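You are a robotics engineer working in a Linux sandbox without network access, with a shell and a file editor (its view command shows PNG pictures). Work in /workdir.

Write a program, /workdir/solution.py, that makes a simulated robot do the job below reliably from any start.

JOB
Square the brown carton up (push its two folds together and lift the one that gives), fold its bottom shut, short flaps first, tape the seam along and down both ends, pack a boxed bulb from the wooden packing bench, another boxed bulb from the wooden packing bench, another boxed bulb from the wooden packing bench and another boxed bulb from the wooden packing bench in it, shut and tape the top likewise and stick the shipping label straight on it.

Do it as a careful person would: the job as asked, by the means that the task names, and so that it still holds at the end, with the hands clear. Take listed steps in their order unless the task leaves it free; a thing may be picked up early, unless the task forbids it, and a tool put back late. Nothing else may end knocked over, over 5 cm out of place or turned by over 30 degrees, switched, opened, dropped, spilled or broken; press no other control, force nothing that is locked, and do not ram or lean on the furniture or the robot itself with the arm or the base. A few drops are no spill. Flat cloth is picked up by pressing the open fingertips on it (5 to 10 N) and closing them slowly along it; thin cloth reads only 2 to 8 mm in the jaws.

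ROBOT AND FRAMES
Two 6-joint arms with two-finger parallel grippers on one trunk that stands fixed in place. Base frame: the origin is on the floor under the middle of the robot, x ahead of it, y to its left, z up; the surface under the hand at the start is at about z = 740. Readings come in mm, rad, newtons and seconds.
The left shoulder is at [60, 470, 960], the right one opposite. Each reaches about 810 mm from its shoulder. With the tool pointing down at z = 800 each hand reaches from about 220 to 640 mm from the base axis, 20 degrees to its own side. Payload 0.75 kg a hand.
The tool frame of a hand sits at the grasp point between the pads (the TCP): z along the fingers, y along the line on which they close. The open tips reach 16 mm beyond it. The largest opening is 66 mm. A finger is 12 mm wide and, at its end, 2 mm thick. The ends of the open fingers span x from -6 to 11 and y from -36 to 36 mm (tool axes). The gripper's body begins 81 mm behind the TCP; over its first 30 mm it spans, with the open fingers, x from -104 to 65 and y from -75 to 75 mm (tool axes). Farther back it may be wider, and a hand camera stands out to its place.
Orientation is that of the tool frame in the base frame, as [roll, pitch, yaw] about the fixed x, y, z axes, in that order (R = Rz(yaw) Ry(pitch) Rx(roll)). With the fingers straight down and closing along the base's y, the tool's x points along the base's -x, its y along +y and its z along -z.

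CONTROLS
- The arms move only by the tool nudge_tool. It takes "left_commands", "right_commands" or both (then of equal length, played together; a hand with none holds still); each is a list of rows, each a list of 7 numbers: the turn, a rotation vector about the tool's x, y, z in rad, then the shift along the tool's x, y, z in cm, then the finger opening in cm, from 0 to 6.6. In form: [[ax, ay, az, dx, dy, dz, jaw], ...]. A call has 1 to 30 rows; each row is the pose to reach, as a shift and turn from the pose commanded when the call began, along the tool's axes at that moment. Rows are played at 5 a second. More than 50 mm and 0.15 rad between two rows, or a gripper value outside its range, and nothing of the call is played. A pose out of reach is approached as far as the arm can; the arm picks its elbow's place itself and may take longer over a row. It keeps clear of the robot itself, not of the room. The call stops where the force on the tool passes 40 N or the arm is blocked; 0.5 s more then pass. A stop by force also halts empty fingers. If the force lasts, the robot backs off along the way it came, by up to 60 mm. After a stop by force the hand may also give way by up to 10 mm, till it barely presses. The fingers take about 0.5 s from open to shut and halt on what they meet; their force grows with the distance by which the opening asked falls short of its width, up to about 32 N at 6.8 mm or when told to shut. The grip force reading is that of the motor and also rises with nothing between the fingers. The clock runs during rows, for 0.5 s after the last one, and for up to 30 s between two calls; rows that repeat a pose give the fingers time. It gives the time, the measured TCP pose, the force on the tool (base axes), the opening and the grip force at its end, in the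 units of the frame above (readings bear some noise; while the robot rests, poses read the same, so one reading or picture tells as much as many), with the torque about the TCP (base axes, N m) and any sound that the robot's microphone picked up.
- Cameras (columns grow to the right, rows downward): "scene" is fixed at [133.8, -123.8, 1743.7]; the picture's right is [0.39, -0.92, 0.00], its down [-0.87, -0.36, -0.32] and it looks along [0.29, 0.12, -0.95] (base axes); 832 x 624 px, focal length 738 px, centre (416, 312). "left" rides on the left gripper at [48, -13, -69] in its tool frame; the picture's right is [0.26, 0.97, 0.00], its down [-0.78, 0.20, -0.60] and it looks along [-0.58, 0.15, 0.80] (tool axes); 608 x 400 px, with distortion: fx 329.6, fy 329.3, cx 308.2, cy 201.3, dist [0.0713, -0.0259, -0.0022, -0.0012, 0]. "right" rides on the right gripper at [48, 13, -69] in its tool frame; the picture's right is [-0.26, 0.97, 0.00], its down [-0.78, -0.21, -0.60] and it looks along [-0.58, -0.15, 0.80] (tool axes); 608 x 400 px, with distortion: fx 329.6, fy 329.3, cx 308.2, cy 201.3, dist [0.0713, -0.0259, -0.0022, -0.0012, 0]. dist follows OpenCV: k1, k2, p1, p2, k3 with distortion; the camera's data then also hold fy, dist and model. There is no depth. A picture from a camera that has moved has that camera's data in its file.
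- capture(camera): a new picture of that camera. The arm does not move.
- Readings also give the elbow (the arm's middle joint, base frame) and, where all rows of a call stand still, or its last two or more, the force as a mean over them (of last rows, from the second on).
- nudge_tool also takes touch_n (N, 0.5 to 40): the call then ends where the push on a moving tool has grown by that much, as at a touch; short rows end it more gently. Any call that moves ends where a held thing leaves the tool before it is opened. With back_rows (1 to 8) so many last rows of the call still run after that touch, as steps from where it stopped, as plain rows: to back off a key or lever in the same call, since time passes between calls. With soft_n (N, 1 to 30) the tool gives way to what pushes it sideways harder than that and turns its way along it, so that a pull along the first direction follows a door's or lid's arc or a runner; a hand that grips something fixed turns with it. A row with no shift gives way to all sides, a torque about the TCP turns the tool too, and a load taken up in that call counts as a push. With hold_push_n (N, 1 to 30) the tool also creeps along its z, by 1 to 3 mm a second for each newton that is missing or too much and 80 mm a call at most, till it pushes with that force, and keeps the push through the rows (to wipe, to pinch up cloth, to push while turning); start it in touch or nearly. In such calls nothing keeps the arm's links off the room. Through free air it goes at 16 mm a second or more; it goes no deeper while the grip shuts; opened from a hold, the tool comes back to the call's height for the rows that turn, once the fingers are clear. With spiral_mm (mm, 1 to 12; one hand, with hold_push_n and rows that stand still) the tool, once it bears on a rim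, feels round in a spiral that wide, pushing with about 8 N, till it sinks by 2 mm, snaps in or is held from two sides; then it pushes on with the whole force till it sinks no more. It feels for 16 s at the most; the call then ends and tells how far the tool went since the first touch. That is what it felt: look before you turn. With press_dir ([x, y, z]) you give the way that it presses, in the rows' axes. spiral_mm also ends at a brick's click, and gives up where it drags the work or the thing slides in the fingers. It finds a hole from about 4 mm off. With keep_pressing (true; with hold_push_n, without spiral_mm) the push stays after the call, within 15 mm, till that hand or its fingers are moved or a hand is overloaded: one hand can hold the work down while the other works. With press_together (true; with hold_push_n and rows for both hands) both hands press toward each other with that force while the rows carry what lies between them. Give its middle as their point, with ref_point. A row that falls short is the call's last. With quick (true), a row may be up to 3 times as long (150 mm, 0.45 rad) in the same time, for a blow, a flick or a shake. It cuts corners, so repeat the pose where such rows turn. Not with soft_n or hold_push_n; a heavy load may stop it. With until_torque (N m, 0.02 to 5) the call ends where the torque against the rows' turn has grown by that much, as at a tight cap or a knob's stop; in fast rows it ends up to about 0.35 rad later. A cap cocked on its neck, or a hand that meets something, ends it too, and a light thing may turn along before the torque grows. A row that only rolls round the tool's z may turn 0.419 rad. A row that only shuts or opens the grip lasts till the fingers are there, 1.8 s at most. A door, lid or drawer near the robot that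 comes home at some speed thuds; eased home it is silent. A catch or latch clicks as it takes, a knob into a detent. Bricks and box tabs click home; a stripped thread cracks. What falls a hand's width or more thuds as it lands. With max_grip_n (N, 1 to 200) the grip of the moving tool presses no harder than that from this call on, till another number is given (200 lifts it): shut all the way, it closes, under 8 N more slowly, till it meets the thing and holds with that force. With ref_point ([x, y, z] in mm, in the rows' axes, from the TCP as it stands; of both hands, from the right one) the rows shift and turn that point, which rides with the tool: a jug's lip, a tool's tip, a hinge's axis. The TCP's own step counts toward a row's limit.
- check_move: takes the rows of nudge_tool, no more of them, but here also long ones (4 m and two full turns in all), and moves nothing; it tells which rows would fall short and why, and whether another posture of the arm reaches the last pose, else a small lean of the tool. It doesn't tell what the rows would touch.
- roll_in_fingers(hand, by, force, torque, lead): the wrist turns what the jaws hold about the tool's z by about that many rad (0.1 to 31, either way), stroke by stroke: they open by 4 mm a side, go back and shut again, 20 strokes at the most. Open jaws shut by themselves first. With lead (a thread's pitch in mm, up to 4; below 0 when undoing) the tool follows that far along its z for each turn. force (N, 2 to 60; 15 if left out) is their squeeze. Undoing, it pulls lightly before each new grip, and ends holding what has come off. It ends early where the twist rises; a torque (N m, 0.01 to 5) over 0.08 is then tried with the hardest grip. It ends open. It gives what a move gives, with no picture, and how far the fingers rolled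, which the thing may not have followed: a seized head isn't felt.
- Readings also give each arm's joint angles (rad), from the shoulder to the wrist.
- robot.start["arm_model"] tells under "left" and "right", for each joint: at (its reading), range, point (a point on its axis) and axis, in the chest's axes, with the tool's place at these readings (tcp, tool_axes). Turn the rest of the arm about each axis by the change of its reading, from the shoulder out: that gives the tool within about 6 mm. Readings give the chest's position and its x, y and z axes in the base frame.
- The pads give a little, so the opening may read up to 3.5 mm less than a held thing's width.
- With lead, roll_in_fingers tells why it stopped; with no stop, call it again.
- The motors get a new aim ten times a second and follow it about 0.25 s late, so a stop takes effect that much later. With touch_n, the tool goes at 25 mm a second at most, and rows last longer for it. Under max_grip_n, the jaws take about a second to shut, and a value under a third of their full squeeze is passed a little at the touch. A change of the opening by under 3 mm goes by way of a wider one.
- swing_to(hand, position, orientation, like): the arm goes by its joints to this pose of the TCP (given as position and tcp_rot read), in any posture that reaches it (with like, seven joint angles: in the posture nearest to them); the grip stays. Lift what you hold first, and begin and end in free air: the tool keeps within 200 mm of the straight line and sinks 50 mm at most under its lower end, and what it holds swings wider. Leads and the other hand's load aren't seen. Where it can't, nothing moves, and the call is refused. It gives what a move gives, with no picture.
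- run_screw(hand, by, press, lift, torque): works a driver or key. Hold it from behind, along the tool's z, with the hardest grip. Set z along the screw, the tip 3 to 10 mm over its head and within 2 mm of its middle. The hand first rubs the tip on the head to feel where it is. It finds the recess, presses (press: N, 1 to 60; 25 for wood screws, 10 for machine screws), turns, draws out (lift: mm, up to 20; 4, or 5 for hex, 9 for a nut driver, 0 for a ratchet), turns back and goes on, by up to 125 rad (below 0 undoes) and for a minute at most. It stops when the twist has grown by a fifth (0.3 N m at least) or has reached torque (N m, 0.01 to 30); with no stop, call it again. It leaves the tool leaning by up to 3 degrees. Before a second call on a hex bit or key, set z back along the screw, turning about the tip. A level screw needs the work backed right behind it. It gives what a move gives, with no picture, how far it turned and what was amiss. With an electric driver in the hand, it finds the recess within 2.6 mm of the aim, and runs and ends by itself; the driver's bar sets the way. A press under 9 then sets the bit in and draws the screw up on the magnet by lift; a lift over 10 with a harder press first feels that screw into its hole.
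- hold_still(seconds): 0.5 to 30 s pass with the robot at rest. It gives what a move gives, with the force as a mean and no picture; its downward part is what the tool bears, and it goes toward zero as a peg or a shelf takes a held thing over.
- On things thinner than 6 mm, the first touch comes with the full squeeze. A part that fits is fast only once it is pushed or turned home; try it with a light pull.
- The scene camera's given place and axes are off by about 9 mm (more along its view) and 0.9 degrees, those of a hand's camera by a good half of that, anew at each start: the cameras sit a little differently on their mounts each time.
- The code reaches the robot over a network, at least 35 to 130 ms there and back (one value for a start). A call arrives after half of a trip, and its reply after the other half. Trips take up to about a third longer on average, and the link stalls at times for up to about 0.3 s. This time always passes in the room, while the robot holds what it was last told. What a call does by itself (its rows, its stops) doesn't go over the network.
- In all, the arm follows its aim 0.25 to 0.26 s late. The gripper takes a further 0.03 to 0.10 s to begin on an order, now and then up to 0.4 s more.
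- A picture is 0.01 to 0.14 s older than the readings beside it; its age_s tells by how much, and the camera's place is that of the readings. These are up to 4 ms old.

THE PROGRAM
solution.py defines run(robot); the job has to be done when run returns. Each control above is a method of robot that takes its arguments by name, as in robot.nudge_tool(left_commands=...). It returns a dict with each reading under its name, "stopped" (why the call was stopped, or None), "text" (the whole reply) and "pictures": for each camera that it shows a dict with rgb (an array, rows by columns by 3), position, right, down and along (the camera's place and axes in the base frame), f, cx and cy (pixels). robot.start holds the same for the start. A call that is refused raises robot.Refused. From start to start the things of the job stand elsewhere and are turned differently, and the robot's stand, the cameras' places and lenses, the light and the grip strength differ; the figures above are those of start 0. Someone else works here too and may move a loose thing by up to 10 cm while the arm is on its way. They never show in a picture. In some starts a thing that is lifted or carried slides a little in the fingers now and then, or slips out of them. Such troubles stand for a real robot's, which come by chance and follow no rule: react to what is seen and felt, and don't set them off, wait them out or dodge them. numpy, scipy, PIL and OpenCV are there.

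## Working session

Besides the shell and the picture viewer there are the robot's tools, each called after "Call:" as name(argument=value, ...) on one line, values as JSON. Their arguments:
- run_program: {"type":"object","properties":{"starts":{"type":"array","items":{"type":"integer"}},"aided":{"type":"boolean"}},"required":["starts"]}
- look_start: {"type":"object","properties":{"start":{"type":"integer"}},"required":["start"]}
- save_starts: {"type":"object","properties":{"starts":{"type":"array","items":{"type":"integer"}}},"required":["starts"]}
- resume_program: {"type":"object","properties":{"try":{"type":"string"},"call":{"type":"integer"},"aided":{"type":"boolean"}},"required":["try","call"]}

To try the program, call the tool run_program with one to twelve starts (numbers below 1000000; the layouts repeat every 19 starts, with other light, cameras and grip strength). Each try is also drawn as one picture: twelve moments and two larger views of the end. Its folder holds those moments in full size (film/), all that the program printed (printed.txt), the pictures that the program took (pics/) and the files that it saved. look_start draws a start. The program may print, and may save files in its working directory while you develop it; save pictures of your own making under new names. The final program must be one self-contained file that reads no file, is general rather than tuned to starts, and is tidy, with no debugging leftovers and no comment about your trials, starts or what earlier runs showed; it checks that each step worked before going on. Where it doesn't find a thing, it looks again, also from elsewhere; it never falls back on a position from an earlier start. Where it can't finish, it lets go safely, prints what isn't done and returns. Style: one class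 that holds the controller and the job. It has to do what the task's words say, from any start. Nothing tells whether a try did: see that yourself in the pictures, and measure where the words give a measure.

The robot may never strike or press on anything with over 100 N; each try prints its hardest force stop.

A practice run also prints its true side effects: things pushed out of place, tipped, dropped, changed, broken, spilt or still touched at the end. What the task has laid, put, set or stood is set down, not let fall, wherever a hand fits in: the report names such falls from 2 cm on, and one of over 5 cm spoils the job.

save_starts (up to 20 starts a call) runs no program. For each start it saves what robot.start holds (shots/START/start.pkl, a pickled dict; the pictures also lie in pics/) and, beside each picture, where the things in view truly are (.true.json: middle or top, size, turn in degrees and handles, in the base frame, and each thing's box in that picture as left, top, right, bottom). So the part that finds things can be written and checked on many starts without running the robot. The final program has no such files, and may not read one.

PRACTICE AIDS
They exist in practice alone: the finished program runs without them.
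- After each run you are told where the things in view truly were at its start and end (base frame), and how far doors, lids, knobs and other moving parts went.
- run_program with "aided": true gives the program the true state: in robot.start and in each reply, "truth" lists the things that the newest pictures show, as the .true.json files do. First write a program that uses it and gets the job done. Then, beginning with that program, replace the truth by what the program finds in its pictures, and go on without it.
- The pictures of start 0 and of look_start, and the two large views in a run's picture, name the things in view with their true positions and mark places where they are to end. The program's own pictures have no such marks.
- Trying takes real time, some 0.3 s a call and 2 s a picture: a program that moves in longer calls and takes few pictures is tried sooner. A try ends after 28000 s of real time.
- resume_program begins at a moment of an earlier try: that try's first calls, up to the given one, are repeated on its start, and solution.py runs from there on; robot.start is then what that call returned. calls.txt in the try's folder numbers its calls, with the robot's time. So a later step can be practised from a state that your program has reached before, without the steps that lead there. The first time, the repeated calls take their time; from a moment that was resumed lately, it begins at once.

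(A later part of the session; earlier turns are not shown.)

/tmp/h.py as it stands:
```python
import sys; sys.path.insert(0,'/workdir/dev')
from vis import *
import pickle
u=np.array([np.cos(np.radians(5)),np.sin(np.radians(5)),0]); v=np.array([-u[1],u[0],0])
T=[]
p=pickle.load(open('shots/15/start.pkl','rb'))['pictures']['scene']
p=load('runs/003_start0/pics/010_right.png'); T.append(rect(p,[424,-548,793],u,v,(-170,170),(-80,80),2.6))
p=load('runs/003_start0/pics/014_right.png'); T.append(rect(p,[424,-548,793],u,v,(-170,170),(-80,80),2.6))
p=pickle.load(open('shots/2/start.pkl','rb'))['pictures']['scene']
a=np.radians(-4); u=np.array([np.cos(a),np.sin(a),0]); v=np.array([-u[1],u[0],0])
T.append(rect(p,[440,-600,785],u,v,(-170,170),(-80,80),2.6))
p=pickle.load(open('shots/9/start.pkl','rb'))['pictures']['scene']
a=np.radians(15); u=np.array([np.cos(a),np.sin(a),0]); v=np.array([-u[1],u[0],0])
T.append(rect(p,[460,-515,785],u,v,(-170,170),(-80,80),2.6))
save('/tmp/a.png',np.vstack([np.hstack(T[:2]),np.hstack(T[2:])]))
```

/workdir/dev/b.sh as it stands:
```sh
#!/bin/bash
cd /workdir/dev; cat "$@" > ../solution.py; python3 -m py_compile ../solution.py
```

```bash
cd /workdir; ls; ls src dev; wc -l src/*.py; cat src/a_head.py; cat src/b.sh
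```

```text
__pycache__
dev
pics
runs
shots
solution.py
src
start0
dev:
b.sh
e1.py
e10.py
e11.py
e2.py
e3.py
e4.py
e5.py
e6.py
e7.py
e8.py
e9.py
fitarm.py
fitcam.py
fitkp.py
fitmodel.py
kin.py
layouts.py
lib.py
m.py
mock.py
mont.py
st.py
st2.py
st3.py
vis.py

src:
a_head.py
b.sh
b_ctrl.py
d_job.py
f_tape.py
h.py
t1.py
t2.py
  195 src/a_head.py
  129 src/b_ctrl.py
  244 src/d_job.py
  103 src/f_tape.py
  135 src/h.py
   23 src/t1.py
   19 src/t2.py
  848 total
"""Set up a folding carton with two arms, pack four boxed bulbs, tape it and label it.

Lengths are in mm, forces in N. Poses are 4 x 4 matrices in the base frame. Joint angles are
in rad, other angles in degrees.
"""
import cv2
import numpy as np
from scipy.ndimage import map_coordinates, maximum_filter
from scipy.optimize import least_squares
from scipy.spatial.transform import Rotation

X, Y, Z = np.eye(3)
HANDS = ("left", "right")
SIDE = {"left": 1, "right": -1}

# The arms: links, joint ranges, and how the soft joints give way.
LINKS = np.array([[0, 0, 0], [59.55, 0, 300], [0, 0, 200], [0, 0, 100], [0, 0, 104.7], [0, 0, 95]])
JOINT_LOW = np.array([-3.054, -1.815, 0.035, -3.054, -1.832, -3.054])
JOINT_HIGH = np.array([3.054, 1.221, 3.106, 3.054, 2.199, 3.054])
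STIFFNESS = np.array([68, 265, 200, 36, 65, 12.0])  # N m / rad
FRICTION = np.array([3, 11, 7.5, 4, 4, 3]) / 1000  # rad by which a joint trails its aim
SAG = np.array([0, 15, 12, 80, 25, 0]) / 1000  # rad for each m of gravity's lever
FINGERTIP = 16
OPEN = 66

# Where the hand cameras sit on the tools; the pictures' data give the same.
CAMERA_AT = np.array([48, -13, -69])
CAMERA_AXES = np.array([[0.26, 0.97, 0], [-0.78, 0.2, -0.6], [-0.58, 0.15, 0.8]])

# The things. A carton's frame lies in the middle of its walls: y along the seam, z up.
BENCH = 740
HALF = np.array([80, 120, 56])
FLAP = 80
CARD = 3.5
BULB = np.array([44, 24, 24])
GUN_WEIGHT = 3.7
GUN_MASS_CENTRE = np.array([-105, 50, 0])  # from the roller: x to the nose, y to the roll's side
ROLLER_RADIUS = 11.5
GUN_HANG = 72
HANDLE_PLAY = 6.3  # how far a push on the roller turns the handle in the fingers
TOP = 58  # the shut flaps' outer face
FLOOR = -50  # the inner face of the shut bottom
TAPE_LEG = 55

# Forces.
SQUEEZE = 8
WALL_PRESS = 6
TOP_PRESS = 8


class Mishap(Exception):
    """A step did not go as it should."""


def unit(v):
    return np.asarray(v, float) / np.linalg.norm(v)


def sin(degrees):
    return np.sin(np.radians(degrees))


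def cos(degrees):
    return np.cos(np.radians(degrees))


def from_rotvec(v):
    return cv2.Rodrigues(np.asarray(v, float))[0]


def to_rotvec(R):
    return Rotation.from_matrix(R).as_rotvec()


def turn(axis, degrees):
    return from_rotvec(unit(axis) * np.radians(degrees))


def aim(z, x):
    """The rotation with this z axis and its x axis as near to x as can be."""
    z = unit(z)
    x = unit(x - z * (x @ z))
    return np.column_stack([x, np.cross(z, x), z])


DOWN = aim(-Z, -X)


def pose(p=(0, 0, 0), R=np.eye(3)):
    T = np.eye(4)
    T[:3, :3], T[:3, 3] = R, p
    return T


def flat(x, y, z, yaw):
    return pose([x, y, z], turn(Z, yaw))


def yaw_of(T):
    return np.degrees(np.arctan2(-T[0, 1], T[1, 1]))


def wrap(angle, period=360):
    return (angle + period / 2) % period - period / 2


def inverse(T):
    return pose(-T[:3, :3].T @ T[:3, 3], T[:3, :3].T)


def place(T, points):
    return np.asarray(points, float) @ T[:3, :3].T + T[:3, 3]


def shifted(T, by):
    return pose(T[:3, 3] + by, T[:3, :3])


def apart(A, B):
    """Distance and angle (rad) between two poses."""
    return np.linalg.norm(A[:3, 3] - B[:3, 3]), np.linalg.norm(to_rotvec(A[:3, :3].T @ B[:3, :3]))


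def blend(A, B, t):
    R = A[:3, :3] @ from_rotvec(to_rotvec(A[:3, :3].T @ B[:3, :3]) * t)
    return pose(A[:3, 3] + (B[:3, 3] - A[:3, 3]) * t, R)


def tips_at(point, R):
    """The tool pose that has the middle of the fingertips at this point."""
    return pose(np.asarray(point, float) - FINGERTIP * R[:, 2], R)


def goal(T, force=(0, 0, 0), jaw=None, point=None):
    """A tool pose, the force that the tool exerts there (at point, else the TCP), and the jaw."""
    lever = np.zeros(3) if point is None else (point - T[:3, 3]) / 1000
    return T, np.r_[force, np.cross(lever, force)], jaw


def forward(hand, q):
    """The tool pose at these joint angles, and each joint's place and axis."""
    roll = -SIDE[hand] * Z
    T = pose([60, 470 * SIDE[hand], 960])
    points, axes = [], []
    for angle, axis, link in zip(q, (roll, Y, Y, roll, Y, roll), LINKS):
        points.append(T[:3, 3])
        axes.append(T[:3, :3] @ axis)
        R = from_rotvec(axis * angle)
        T = T @ pose(R @ link, R)
    return T, np.array(points), np.array(axes)


def solve(hand, T, margin=0.0):
    """The joint angles for a tool pose, with the wrist bent forward; None if out of reach."""
    side = SIDE[hand]
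    wrist = T[:3, 3] - LINKS[4:, 2].sum() * T[:3, 2] - [60, 470 * side, 960]
    upper, fore, crank = np.linalg.norm(LINKS[1]), 300, np.arctan2(LINKS[1, 0], LINKS[1, 2])
    bend = (wrist @ wrist - upper ** 2 - fore ** 2) / (2 * upper * fore)
    if abs(bend) > 1:
        return None
    bend, heading = np.arccos(bend), np.arctan2(wrist[1], wrist[0])
    lift = np.arctan2(np.hypot(*wrist[:2]), wrist[2]) - crank
    lift -= np.arctan2(fore * np.sin(bend), upper + fore * np.cos(bend))
    M = (from_rotvec(Z * heading) @ from_rotvec(Y * (lift + bend + crank))).T @ T[:3, :3]
    q = np.array([-side * heading, lift, bend + crank, -side * np.arctan2(M[1, 2], M[0, 2]),
                  np.arccos(np.clip(M[2, 2], -1, 1)), -side * np.arctan2(M[2, 1], -M[2, 0])])
    fits = (q > JOINT_LOW + margin).all() and (q < JOINT_HIGH - margin).all()
    return q if fits and bend > 2 * margin and q[4] > margin else None


def camera_on(hand):
    """The pose of a hand's camera in its tool frame."""
    mirror = np.array([1, SIDE[hand], 1])
    return pose(CAMERA_AT * mirror, aim(CAMERA_AXES[2] * mirror, CAMERA_AXES[0] * mirror * SIDE[hand]))


def viewpoint(hand, eye, target):
    """A tool pose in reach that puts the camera at eye, looking at target, as level as can be."""
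    level = aim(target - eye, np.cross(Z, target - eye))
    for roll in sorted(range(-180, 180, 15), key=abs):
        T = pose(eye, level @ turn(Z, roll)) @ inverse(camera_on(hand))
        if solve(hand, T, 0.1) is not None:
            return T
    raise Mishap("a viewpoint is out of reach")


def bulb_grasp(lean, back):
    """The tool's pose in a bulb's frame: leaning along the bulb, and back from its middle that way."""
    return pose([-back, 0, BULB[2] - 7], aim(X * sin(lean) - Z * cos(lean), X))


def gun_grasp(hang):
    """The tool's pose in the gun's frame when the nose hangs down from the fingers by this angle."""
    return pose([-218, 34, -11], turn(Y, -hang) @ aim(-Z, X)) @ pose(-9 * Z)

#!/bin/bash
cd /workdir/src; cat a_head.py $(ls a_[i-z]*.py 2>/dev/null) b_ctrl.py $(ls c_*.py 2>/dev/null) d_job.py f_tape.py $(ls g_*.py 2>/dev/null) h.py "$@" > ../solution.py; python3 -m py_compile ../solution.py
```

```bash
cd /workdir/src; cat b_ctrl.py d_job.py
```

```text
class Packer:
    """The controller of both arms and the job."""

    def __init__(self, robot):
        self.robot = robot
        self.reply = robot.start
        self.offset = {h: np.zeros(6) for h in HANDS}  # true minus read joint angles
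        self.mount = {c: np.eye(4) for c in (*HANDS, "scene")}  # each camera's true place on its mount
        self.slack = {h: np.zeros(6) for h in HANDS}  # the side from which friction holds each joint
        self.load = {h: None for h in HANDS}  # weight and centre of what a hand carries
        self.jaw = {h: OPEN for h in HANDS}
        self.sent, self.target, self.angles = {}, {}, {}
        self.heard = []

    # ------------------------------------------------------------------ the arms

    def read_pose(self, hand):
        R = Rotation.from_euler("xyz", self.reply[hand + "_tcp_rot"]).as_matrix()
        return pose(self.reply[hand + "_position"], R)

    def read_angles(self, hand):
        q = solve(hand, self.read_pose(hand))
        return np.delete(self.reply[hand + "_joint angles"], 2) if q is None else q

    def tool(self, hand):
        """Where the tool truly is."""
        return forward(hand, self.read_angles(hand) + self.offset[hand])[0]

    def aimed(self, hand):
        return self.target[hand][0]

    def opening(self, hand):
        return self.reply[hand + "_opening"]

    def synchronise(self, hand):
        """Command the pose in which the arm stands, so that the commanded pose is known again."""
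        q = self.read_angles(hand) + self.offset[hand]
        self.angles[hand], self.slack[hand] = q, np.zeros(6)
        self.target[hand] = goal(forward(hand, q)[0])
        self.sent[hand] = T = self.command(hand, q, np.zeros(6))
        self.reply = self.robot.swing_to(
            hand=hand, position=T[:3, 3].tolist(), like=list(self.reply[hand + "_joint angles"]),
            orientation=Rotation.from_matrix(T[:3, :3]).as_euler("xyz").tolist())

    def command(self, hand, q, wrench):
        """The pose to command so that the soft joints come to q and the tool exerts the wrench."""
        T, points, axes = forward(hand, q)
        if self.load[hand] is not None:
            weight, centre = self.load[hand]
            wrench = wrench + goal(T, weight * Z, point=place(T, centre))[1]
        torque = np.cross(axes, T[:3, 3] - points) @ wrench[:3] / 1000 + axes @ wrench[3:]
        lever = np.zeros(6)
        for mass, joints in ((points[2], 2), (points[4], 4), (place(T, -100 * Z), 6)):
            lever[:joints] += (np.cross(mass - points, -Z) * axes).sum(1)[:joints] / 1000
        self.slack[hand] = np.clip(self.slack[hand] + (q - self.angles[hand]) / 0.004, -1, 1)
        self.angles[hand] = q
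        lead = torque / STIFFNESS + FRICTION * self.slack[hand] - SAG * lever
        return forward(hand, q - self.offset[hand] + lead)[0]

    def play(self, steps, **options):
        """Play steps, each a goal for every moving hand, five a second."""
        hands = list(steps[0])
        angles = [{h: solve(h, step[h][0]) for h in hands} for step in steps]
        if any(q is None for step in angles for q in step.values()):
            raise Mishap("a pose is out of reach")
        rows, last = [], self.sent
        for step, q in zip(steps, angles):
            poses = {h: self.command(h, q[h], step[h][1]) for h in hands}
            self.target.update(step)
            self.jaw.update({h: step[h][2] for h in hands if step[h][2] is not None})
            count = int(max(max(np.divide(apart(last[h], poses[h]), (48, 0.145))) for h in hands)) + 1
            rows += [{h: (blend(last[h], poses[h], (k + 1) / count), self.jaw[h]) for h in hands}
                     for k in range(count)]
            last = poses
        for first in range(0, len(rows), 30):
            if not self.send(rows[first:first + 30], options):
                for hand in hands:
                    self.synchronise(hand)
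                raise Mishap("the arm was stopped")

    def send(self, rows, options):
        commands = {}
        for hand in rows[0]:
            steps = [(inverse(self.sent[hand]) @ row[hand][0], row[hand][1]) for row in rows]
            commands[hand + "_commands"] = [
                np.r_[to_rotvec(D[:3, :3]), D[:3, 3] / 10, jaw / 10].tolist() for D, jaw in steps]
            self.sent[hand] = rows[-1][hand][0]
        self.reply = self.robot.nudge_tool(**commands, **options)
        self.heard += [line for line in self.reply["text"].splitlines() if "heard: " in line]
        return not self.reply["stopped"] and "hand out of reach" not in self.reply["text"]

    def follow(self, waypoints, speed=170, spin=0.55, **options):
        """Go in straight lines through waypoints, each a pose or goal for every moving hand."""
        steps, last = [], self.target
        for waypoint in waypoints:
            goals = {h: g if isinstance(g, tuple) else goal(g) for h, g in waypoint.items()}
            seconds = max(max(*np.divide(apart(last[h][0], g[0]), (speed, spin)),
                              np.linalg.norm(g[1][:3] - last[h][1][:3]) / 15) for h, g in goals.items())
            count = max(1, int(np.ceil(seconds * 5)))
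            steps += [{h: (blend(last[h][0], T, t), last[h][1] + (wrench - last[h][1]) * t, jaw)
                       for h, (T, wrench, jaw) in goals.items()} for t in np.arange(1, count + 1) / count]
            last = goals
        return self.play(steps, **options)

    def move(self, hand, *goals, **options):
        return self.follow([{hand: g} for g in goals], **options)

    def together(self, *makers, **options):
        """Move both hands; each maker gives the next goal of a hand."""
        return self.follow([{h: make(h) for h in HANDS} for make in makers], **options)

    def swing(self, poses, jaw=None):
        """Take hands to their poses joint by joint, through free air."""
        ends = {h: solve(h, T) for h, T in poses.items()}
        if any(q is None for q in ends.values()):
            raise Mishap("a pose is out of reach")
        count = max(2, int(max(np.abs(q - self.angles[h]).max() for h, q in ends.items()) / 0.15))
        return self.follow([{h: goal(forward(h, self.angles[h] + (q - self.angles[h]) * t)[0], jaw=jaw)
                             for h, q in ends.items()} for t in np.arange(1, count + 1) / count],
                           speed=230, spin=0.7)

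    def grip(self, hand, jaw, force=200):
        self.play([{hand: (*self.target[hand][:2], jaw)}] * 3, max_grip_n=force)
        return self.opening(hand)

    def wait(self, seconds):
        self.reply = self.robot.hold_still(seconds=seconds)

    # ------------------------------------------------------------------ places on the bench

    def park(self, *hands):
        self.swing({h: pose([300, 420 * SIDE[h], 1000], DOWN) for h in hands or HANDS})

    def watch(self, target, hands=HANDS):
        """Draw the hands back to either side, their cameras on the target."""
        self.swing({h: viewpoint(h, np.r_[target[:2] + [-50, 370 * SIDE[h]], 1100], target) for h in hands}, OPEN)

    def work_spot(self, height):
        """Where both hands reach all round the carton."""
        return flat(0.5 * self.near_edge + 258, 15, self.bench + height, 0)

    def station(self, height):
        """Where the gun can reach down both ends of the carton."""
        return flat(0.55 * self.near_edge + 228, -215, self.bench + height, 46)

    # ------------------------------------------------------------------ the bulbs

    def bulb_grasps(self, bulb, leans):
        """The ways in reach to take a bulb, plainest first: the tool's pose and its hold on the bulb."""
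        ways = []
        for lean, back in leans:
            for twist in (0, 180, 12, -12, 192, 168):
                grasp = bulb @ pose(R=turn(Z, twist)) @ bulb_grasp(lean, back)
                if all(solve("left", shifted(grasp, up * Z), 0.08) is not None for up in (0, 75)):
                    cost = lean + 2 * abs(wrap(twist, 180)) + 5 * grasp[1, 0] + 5 * grasp[0, 0]
                    ways.append((cost, grasp, bulb_grasp(lean, back)))
        if not ways:
            raise Mishap("a bulb is out of reach")
        return min(ways, key=lambda way: way[0])[1:]

    def pick_bulb(self, index, leans):
        grasp, hold = self.bulb_grasps(self.bulbs[index], leans)
        self.swing({"left": shifted(grasp, 75 * Z)}, OPEN)
        self.move("left", grasp, speed=90)
        if not 42 < self.grip("left", 0, 8) < 52:
            raise Mishap("the bulb is not in the fingers")
        self.move("left", shifted(grasp, 75 * Z), speed=120)
        return hold

    def set_aside(self, index):
        """Move a bulb to a row at the bench's left end, out of the carton's way."""
        others = [bulb for k, bulb in enumerate(self.bulbs) if k != index]
        slots = [flat(self.near_edge + x, self.left_end - 55, self.bulbs[index][2, 3], 90) for x in range(40, 300, 4)]
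        outlines = np.vstack([place(bulb, BULB * [[u, v, 0] for u in (-1, 0, 1) for v in (-1, 1)]) for bulb in others])
        free = [slot for slot in slots if (np.abs(place(inverse(slot), outlines))[:, :2] > [54, 49]).any(1).all()]
        if not free:
            raise Mishap("there is no room for a bulb")
        hold = self.pick_bulb(index, [(lean, lean / 2) for lean in range(0, 36, 7)])
        down = free[0] @ pose(R=turn(Z, 180)) @ hold
        self.swing({"left": shifted(down, 75 * Z)})
        self.move("left", shifted(down, 12 * Z), speed=120)
        self.move("left", down, speed=30)
        self.grip("left", 62)
        self.move("left", shifted(down, 75 * Z))
        self.bulbs[index] = free[0]

    def pack_bulb(self, index, end, side):
        """Set a bulb down in one quarter of the carton, the hand tilted to stay between the flaps."""
        tilt = 15
        hold = self.pick_bulb(index, [(20 if end < 0 else 0, 8)])
        rest = FLOOR + BULB[2] * (cos(tilt) + sin(tilt))

        def inside(y, z, lean=0):
            R = turn(X, -lean) @ turn(Y, -side * tilt) @ turn(Z, end * 90)
            return self.carton @ pose([side * 32, y, z], R) @ hold

        way = [inside(50, 195, 15), inside(end * 54, 85), inside(end * 54, rest + 12)]
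        self.move("left", shifted(self.aimed("left"), 150 * Z))
        self.swing({"left": way[0]})
        self.move("left", *way[1:], speed=80)
        self.move("left", inside(end * 54, rest - 1), speed=30)
        self.grip("left", OPEN)
        self.move("left", *way[::-1], speed=100)
        self.move("left", shifted(way[0], 150 * Y))

    # ------------------------------------------------------------------ squaring the carton up

    def on_fold(self, hand, blank, gap=0, force=0, up=0):
        """The goal of a hand whose shut fingertips stand on the bench against its fold of the blank."""
        side = SIDE[hand]
        R = aim([0, -sin(42), -cos(42)], X) if hand == "left" else aim([0, sin(12), -cos(12)], -X)
        push = [0, -side * force, -1.5 * (gap == up == 0)]
        return goal(blank @ tips_at([0, side * (2 * HALF[0] + 43 + gap), 1 + up], R), blank[:3, :3] @ push, 0)

    def square(self):
        """Take the blank between its folds, slide it into the clear, and raise it to a tube."""
        lying = self.blank
        blank = flat(self.near_edge + 145, min(90, self.left_end - 250) - 200, self.bench, 0)

        def folds(blank, gap=0, force=0, up=0):
            return lambda h: self.on_fold(h, blank, gap, force, up)

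        def raised(angle, force):
            """The right hand's goal at the fold that swings up about the lower layer's crease."""
            R = turn(Y, -np.interp(angle, [30, 85], [0, 28])) @ turn(X, np.interp(angle, [20, 85], [12, -18])) @ DOWN
            fold = np.array([0, -40 - 160 * cos(angle), 7 + 160 * sin(angle)])
            return goal(blank @ pose(fold - R @ [0, 7, 4], R), force, 0)

        def across(angle):
            force = np.interp(angle, [0, 12, 40, 90], [18, 18, 10, 8])
            force = force * unit([0, 240 + 160 * cos(angle), -160 * sin(angle)])
            return {"left": self.on_fold("left", blank, force=force[1]), "right": raised(angle, force - Z)}

        self.swing({h: folds(lying, 16, up=90)(h)[0] for h in HANDS}, 0)
        self.together(folds(lying, 16, up=12), speed=100)
        self.together(folds(lying, 14), folds(lying), folds(lying, force=6), speed=25)
        self.together(folds(blank, force=6), speed=60, spin=0.15)
        self.together(folds(blank, force=17))
        self.note_state()
        self.follow([across(angle) for angle in (3, 6, 10, 15)], speed=20)
        self.note_state()
        self.follow([across(angle) for angle in range(20, 91, 10)], speed=45)
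        self.follow([{"left": self.on_fold("left", blank), "right": raised(92, [0, 4, -10])}])
        self.move("left", self.on_fold("left", blank, 30, up=10), self.on_fold("left", blank, 100, up=130), speed=90)
        self.note_state()
        self.move("right", *[raised(angle, [0, 3, np.interp(angle, [90, 130], [-10, -6])])
                             for angle in range(100, 131, 10)], speed=50)
        self.wait(3)
        self.note_state()
        self.move("right", *[raised(angle, [0, 0, -2]) for angle in range(120, 69, -10)], speed=60)
        self.move("right", shifted(self.aimed("right"), [0, -60, 50]))
        self.carton = blank @ pose([0, 80, HALF[0] + 2], turn(Y, -90))

    # ------------------------------------------------------------------ moving the carton

    def on_end_wall(self, hand, carton, hold, gap=0, force=0):
        """The goal of a hand whose open fingertips press on its end wall of the carton."""
        spot, lean, pitch = hold
        out = SIDE[hand] * Y
        R = aim(-out * cos(pitch) - lean * sin(pitch), -lean)
        point = spot + out * (HALF[1] + CARD / 2 + 6 * sin(pitch) + gap)
        return goal(carton @ tips_at(point, R), carton[:3, :3] @ -out * force, OPEN)

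    def carry(self, path, hold):
        """Clamp the carton between the hands by its end walls and take it along a path of poses."""
        def hands(carton, gap=0, force=0, up=0):
            return lambda h: self.on_end_wall(h, shifted(carton, up * Z), hold, gap, force)

        self.swing({h: hands(path[0], 35, up=70)(h)[0] for h in HANDS}, jaw=OPEN)
        self.together(hands(path[0], 20))
        self.together(hands(path[0], 2), hands(path[0], 0, SQUEEZE), speed=40)
        self.together(*[hands(carton, 0, SQUEEZE) for carton in path[1:-1]], speed=100, spin=0.45)
        self.together(hands(path[-1], 0, SQUEEZE, -2), hands(path[-1], 0, 0, -1), hands(path[-1], 15), speed=30)
        self.together(hands(path[-1], 20), hands(path[-1], 35, up=70))
        self.carton = path[-1]

    def shift_carton(self, to):
        start = self.carton
        path = [shifted(blend(start, to, t), 14 * Z) for t in np.linspace(0, 1, 5)]
        self.carry([start, *path, to], (10 * Z, Z, 55))

    def roll_carton(self, below, above):
        """Give the carton a quarter turn away from the robot, in the air, to the work spot.

        below and above tell how far it extends from its middle along its own z.
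        """
        start = self.carton
        corners = np.array([[x, 0, z] for x in (-HALF[0] - 2, HALF[0] + 2) for z in (-below, above)])
        level = flat(0, 0, 0, yaw_of(start))[:3, :3].T @ start[:3, :3]
        end = self.work_spot(0) @ pose(R=turn(Y, 90) @ level)

        def standing(t, clearance):
            carton = blend(start, end, t)
            return shifted(carton, (self.bench + clearance - place(carton, corners)[:, 2].min()) * Z)

        lean = level.T @ unit(Z - X)
        self.carry([start, *[standing(t, 18) for t in np.linspace(0, 1, 10)], standing(1, 0)], (20 * lean, lean, 40))

    # ------------------------------------------------------------------ the flaps

    def at_rim(self, hand, tip, far, roll=0, pitch=25, push=(0, 0, 0), jaw=OPEN):
        """The goal with one fingertip at tip (x, outward, above the short flaps' crease).

        The other finger lies on the carton's far (1) or near (-1) side of it, or rolled over it.
        """
        along = np.array([0, -SIDE[hand] * cos(pitch), -sin(pitch)])
        Q = turn(along, far * SIDE[hand] * roll)
        middle = np.array([tip[0], SIDE[hand] * tip[1], tip[2] + HALF[2] - 4]) + Q @ X * far * jaw / 2
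        return goal(self.carton @ tips_at(middle, Q @ aim(along, Z)), self.carton[:3, :3] @ push, jaw)

    def crease_flap(self, far):
        """Hold both short flaps down with one finger each and wrap a long flap over with the others."""
        def both(tip, roll=0, down=0, jaw=OPEN):
            return {h: self.at_rim(h, tip, far, roll, push=(0, 0, -down), jaw=jaw) for h in HANDS}

        def folding(angle):
            r = np.interp(angle, [30, 110], [62, 38])
            tip = far * 48, HALF[1] - r * sin(angle) + 4 * cos(angle), r * cos(angle) + 3 * sin(angle)
            return both(tip, down=np.interp(angle, [60, 110], [0, 4]))

        def wrapping(roll, jaw=OPEN):
            return both((far * (42 - roll / 5), 82, 8 * sin(roll) - 10), roll, 4, jaw)

        self.swing({h: g[0] for h, g in both((far * 48, 185, 85)).items()}, OPEN)
        if far < 0:
            self.follow([both((far * 48, 145, 55))])
            self.follow([folding(angle) for angle in range(0, 111, 10)], speed=60)
        else:
            self.follow([both((far * 48, 170, 55)), both((far * 48, 82, 30)), both((far * 46, 82, -8), down=4)], speed=80)
        self.note_state()
        self.follow([wrapping(25), wrapping(50)], spin=0.5)
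        self.play([wrapping(min(54 + 4.2 * k, 92), 61 - 5 * (k // 2)) for k in range(18)], max_grip_n=12)
        self.wait(5)
        self.note_state()
        self.play([wrapping(92, jaw) for jaw in np.repeat((30, 42, 54, OPEN), 2)], max_grip_n=200)
        self.follow([both((far * 22, 86, 24), 92), both((far * 22, 175, 36), 92), both((far * 22, 190, 70), 45)], speed=100)

    def press_flaps(self):
        """Press both long flaps flat for a while, so that they stay well over."""
        def pressing(hand, angle):
            far, r = -SIDE[hand], np.interp(angle, [30, 90], [62, 50])
            tip = far * (82 - r * sin(angle) + 3 * cos(angle)), 4, 4 + r * cos(angle) + 2 * sin(angle)
            force = np.interp(angle, [30, 60, 80, 90], [0, 5, 6, 10])
            return self.at_rim(hand, tip, far, pitch=45, push=-force * np.array([far * cos(angle), 0, sin(angle)]))

        def over(x, y):
            return lambda h: self.at_rim(h, (-SIDE[h] * x, y, 110), -SIDE[h], pitch=45)

        self.swing({h: over(75, 150)(h)[0] for h in HANDS}, OPEN)
        self.together(over(75, 4), lambda h: pressing(h, 10))
        self.follow([{h: pressing(h, angle) for h in HANDS} for angle in range(20, 91, 10)], speed=50)
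        self.wait(5)
        self.note_state()
        self.together(lambda h: pressing(h, 60), over(55, 10), over(55, 150), speed=120)

    def spread_flaps(self):
        """Bend the long flaps outward, so that the hand fits in between them."""
        def inside(x, z, out=0, force=0):
            def make(hand):
                side = SIDE[hand]
                R = aim([0, -side * cos(50), -sin(50)], -Z)
                return goal(self.carton @ tips_at([side * x, side * out, z], R), self.carton[:3, 0] * side * force, 0)
            return make

        self.swing({h: inside(55, 175, 120)(h)[0] for h in HANDS}, 0)
        self.together(inside(55, 165), inside(55, 120))
        self.together(*[inside(HALF[0] + 62 * sin(angle) - 5 * cos(angle), HALF[2] + 62 * cos(angle) + 3 * sin(angle),
                               force=angle / 30) for angle in range(0, 56, 11)], speed=50)
        self.wait(3)
        self.note_state()
        self.together(inside(95, 122), inside(70, 170), inside(60, 180, 120), speed=100)
```

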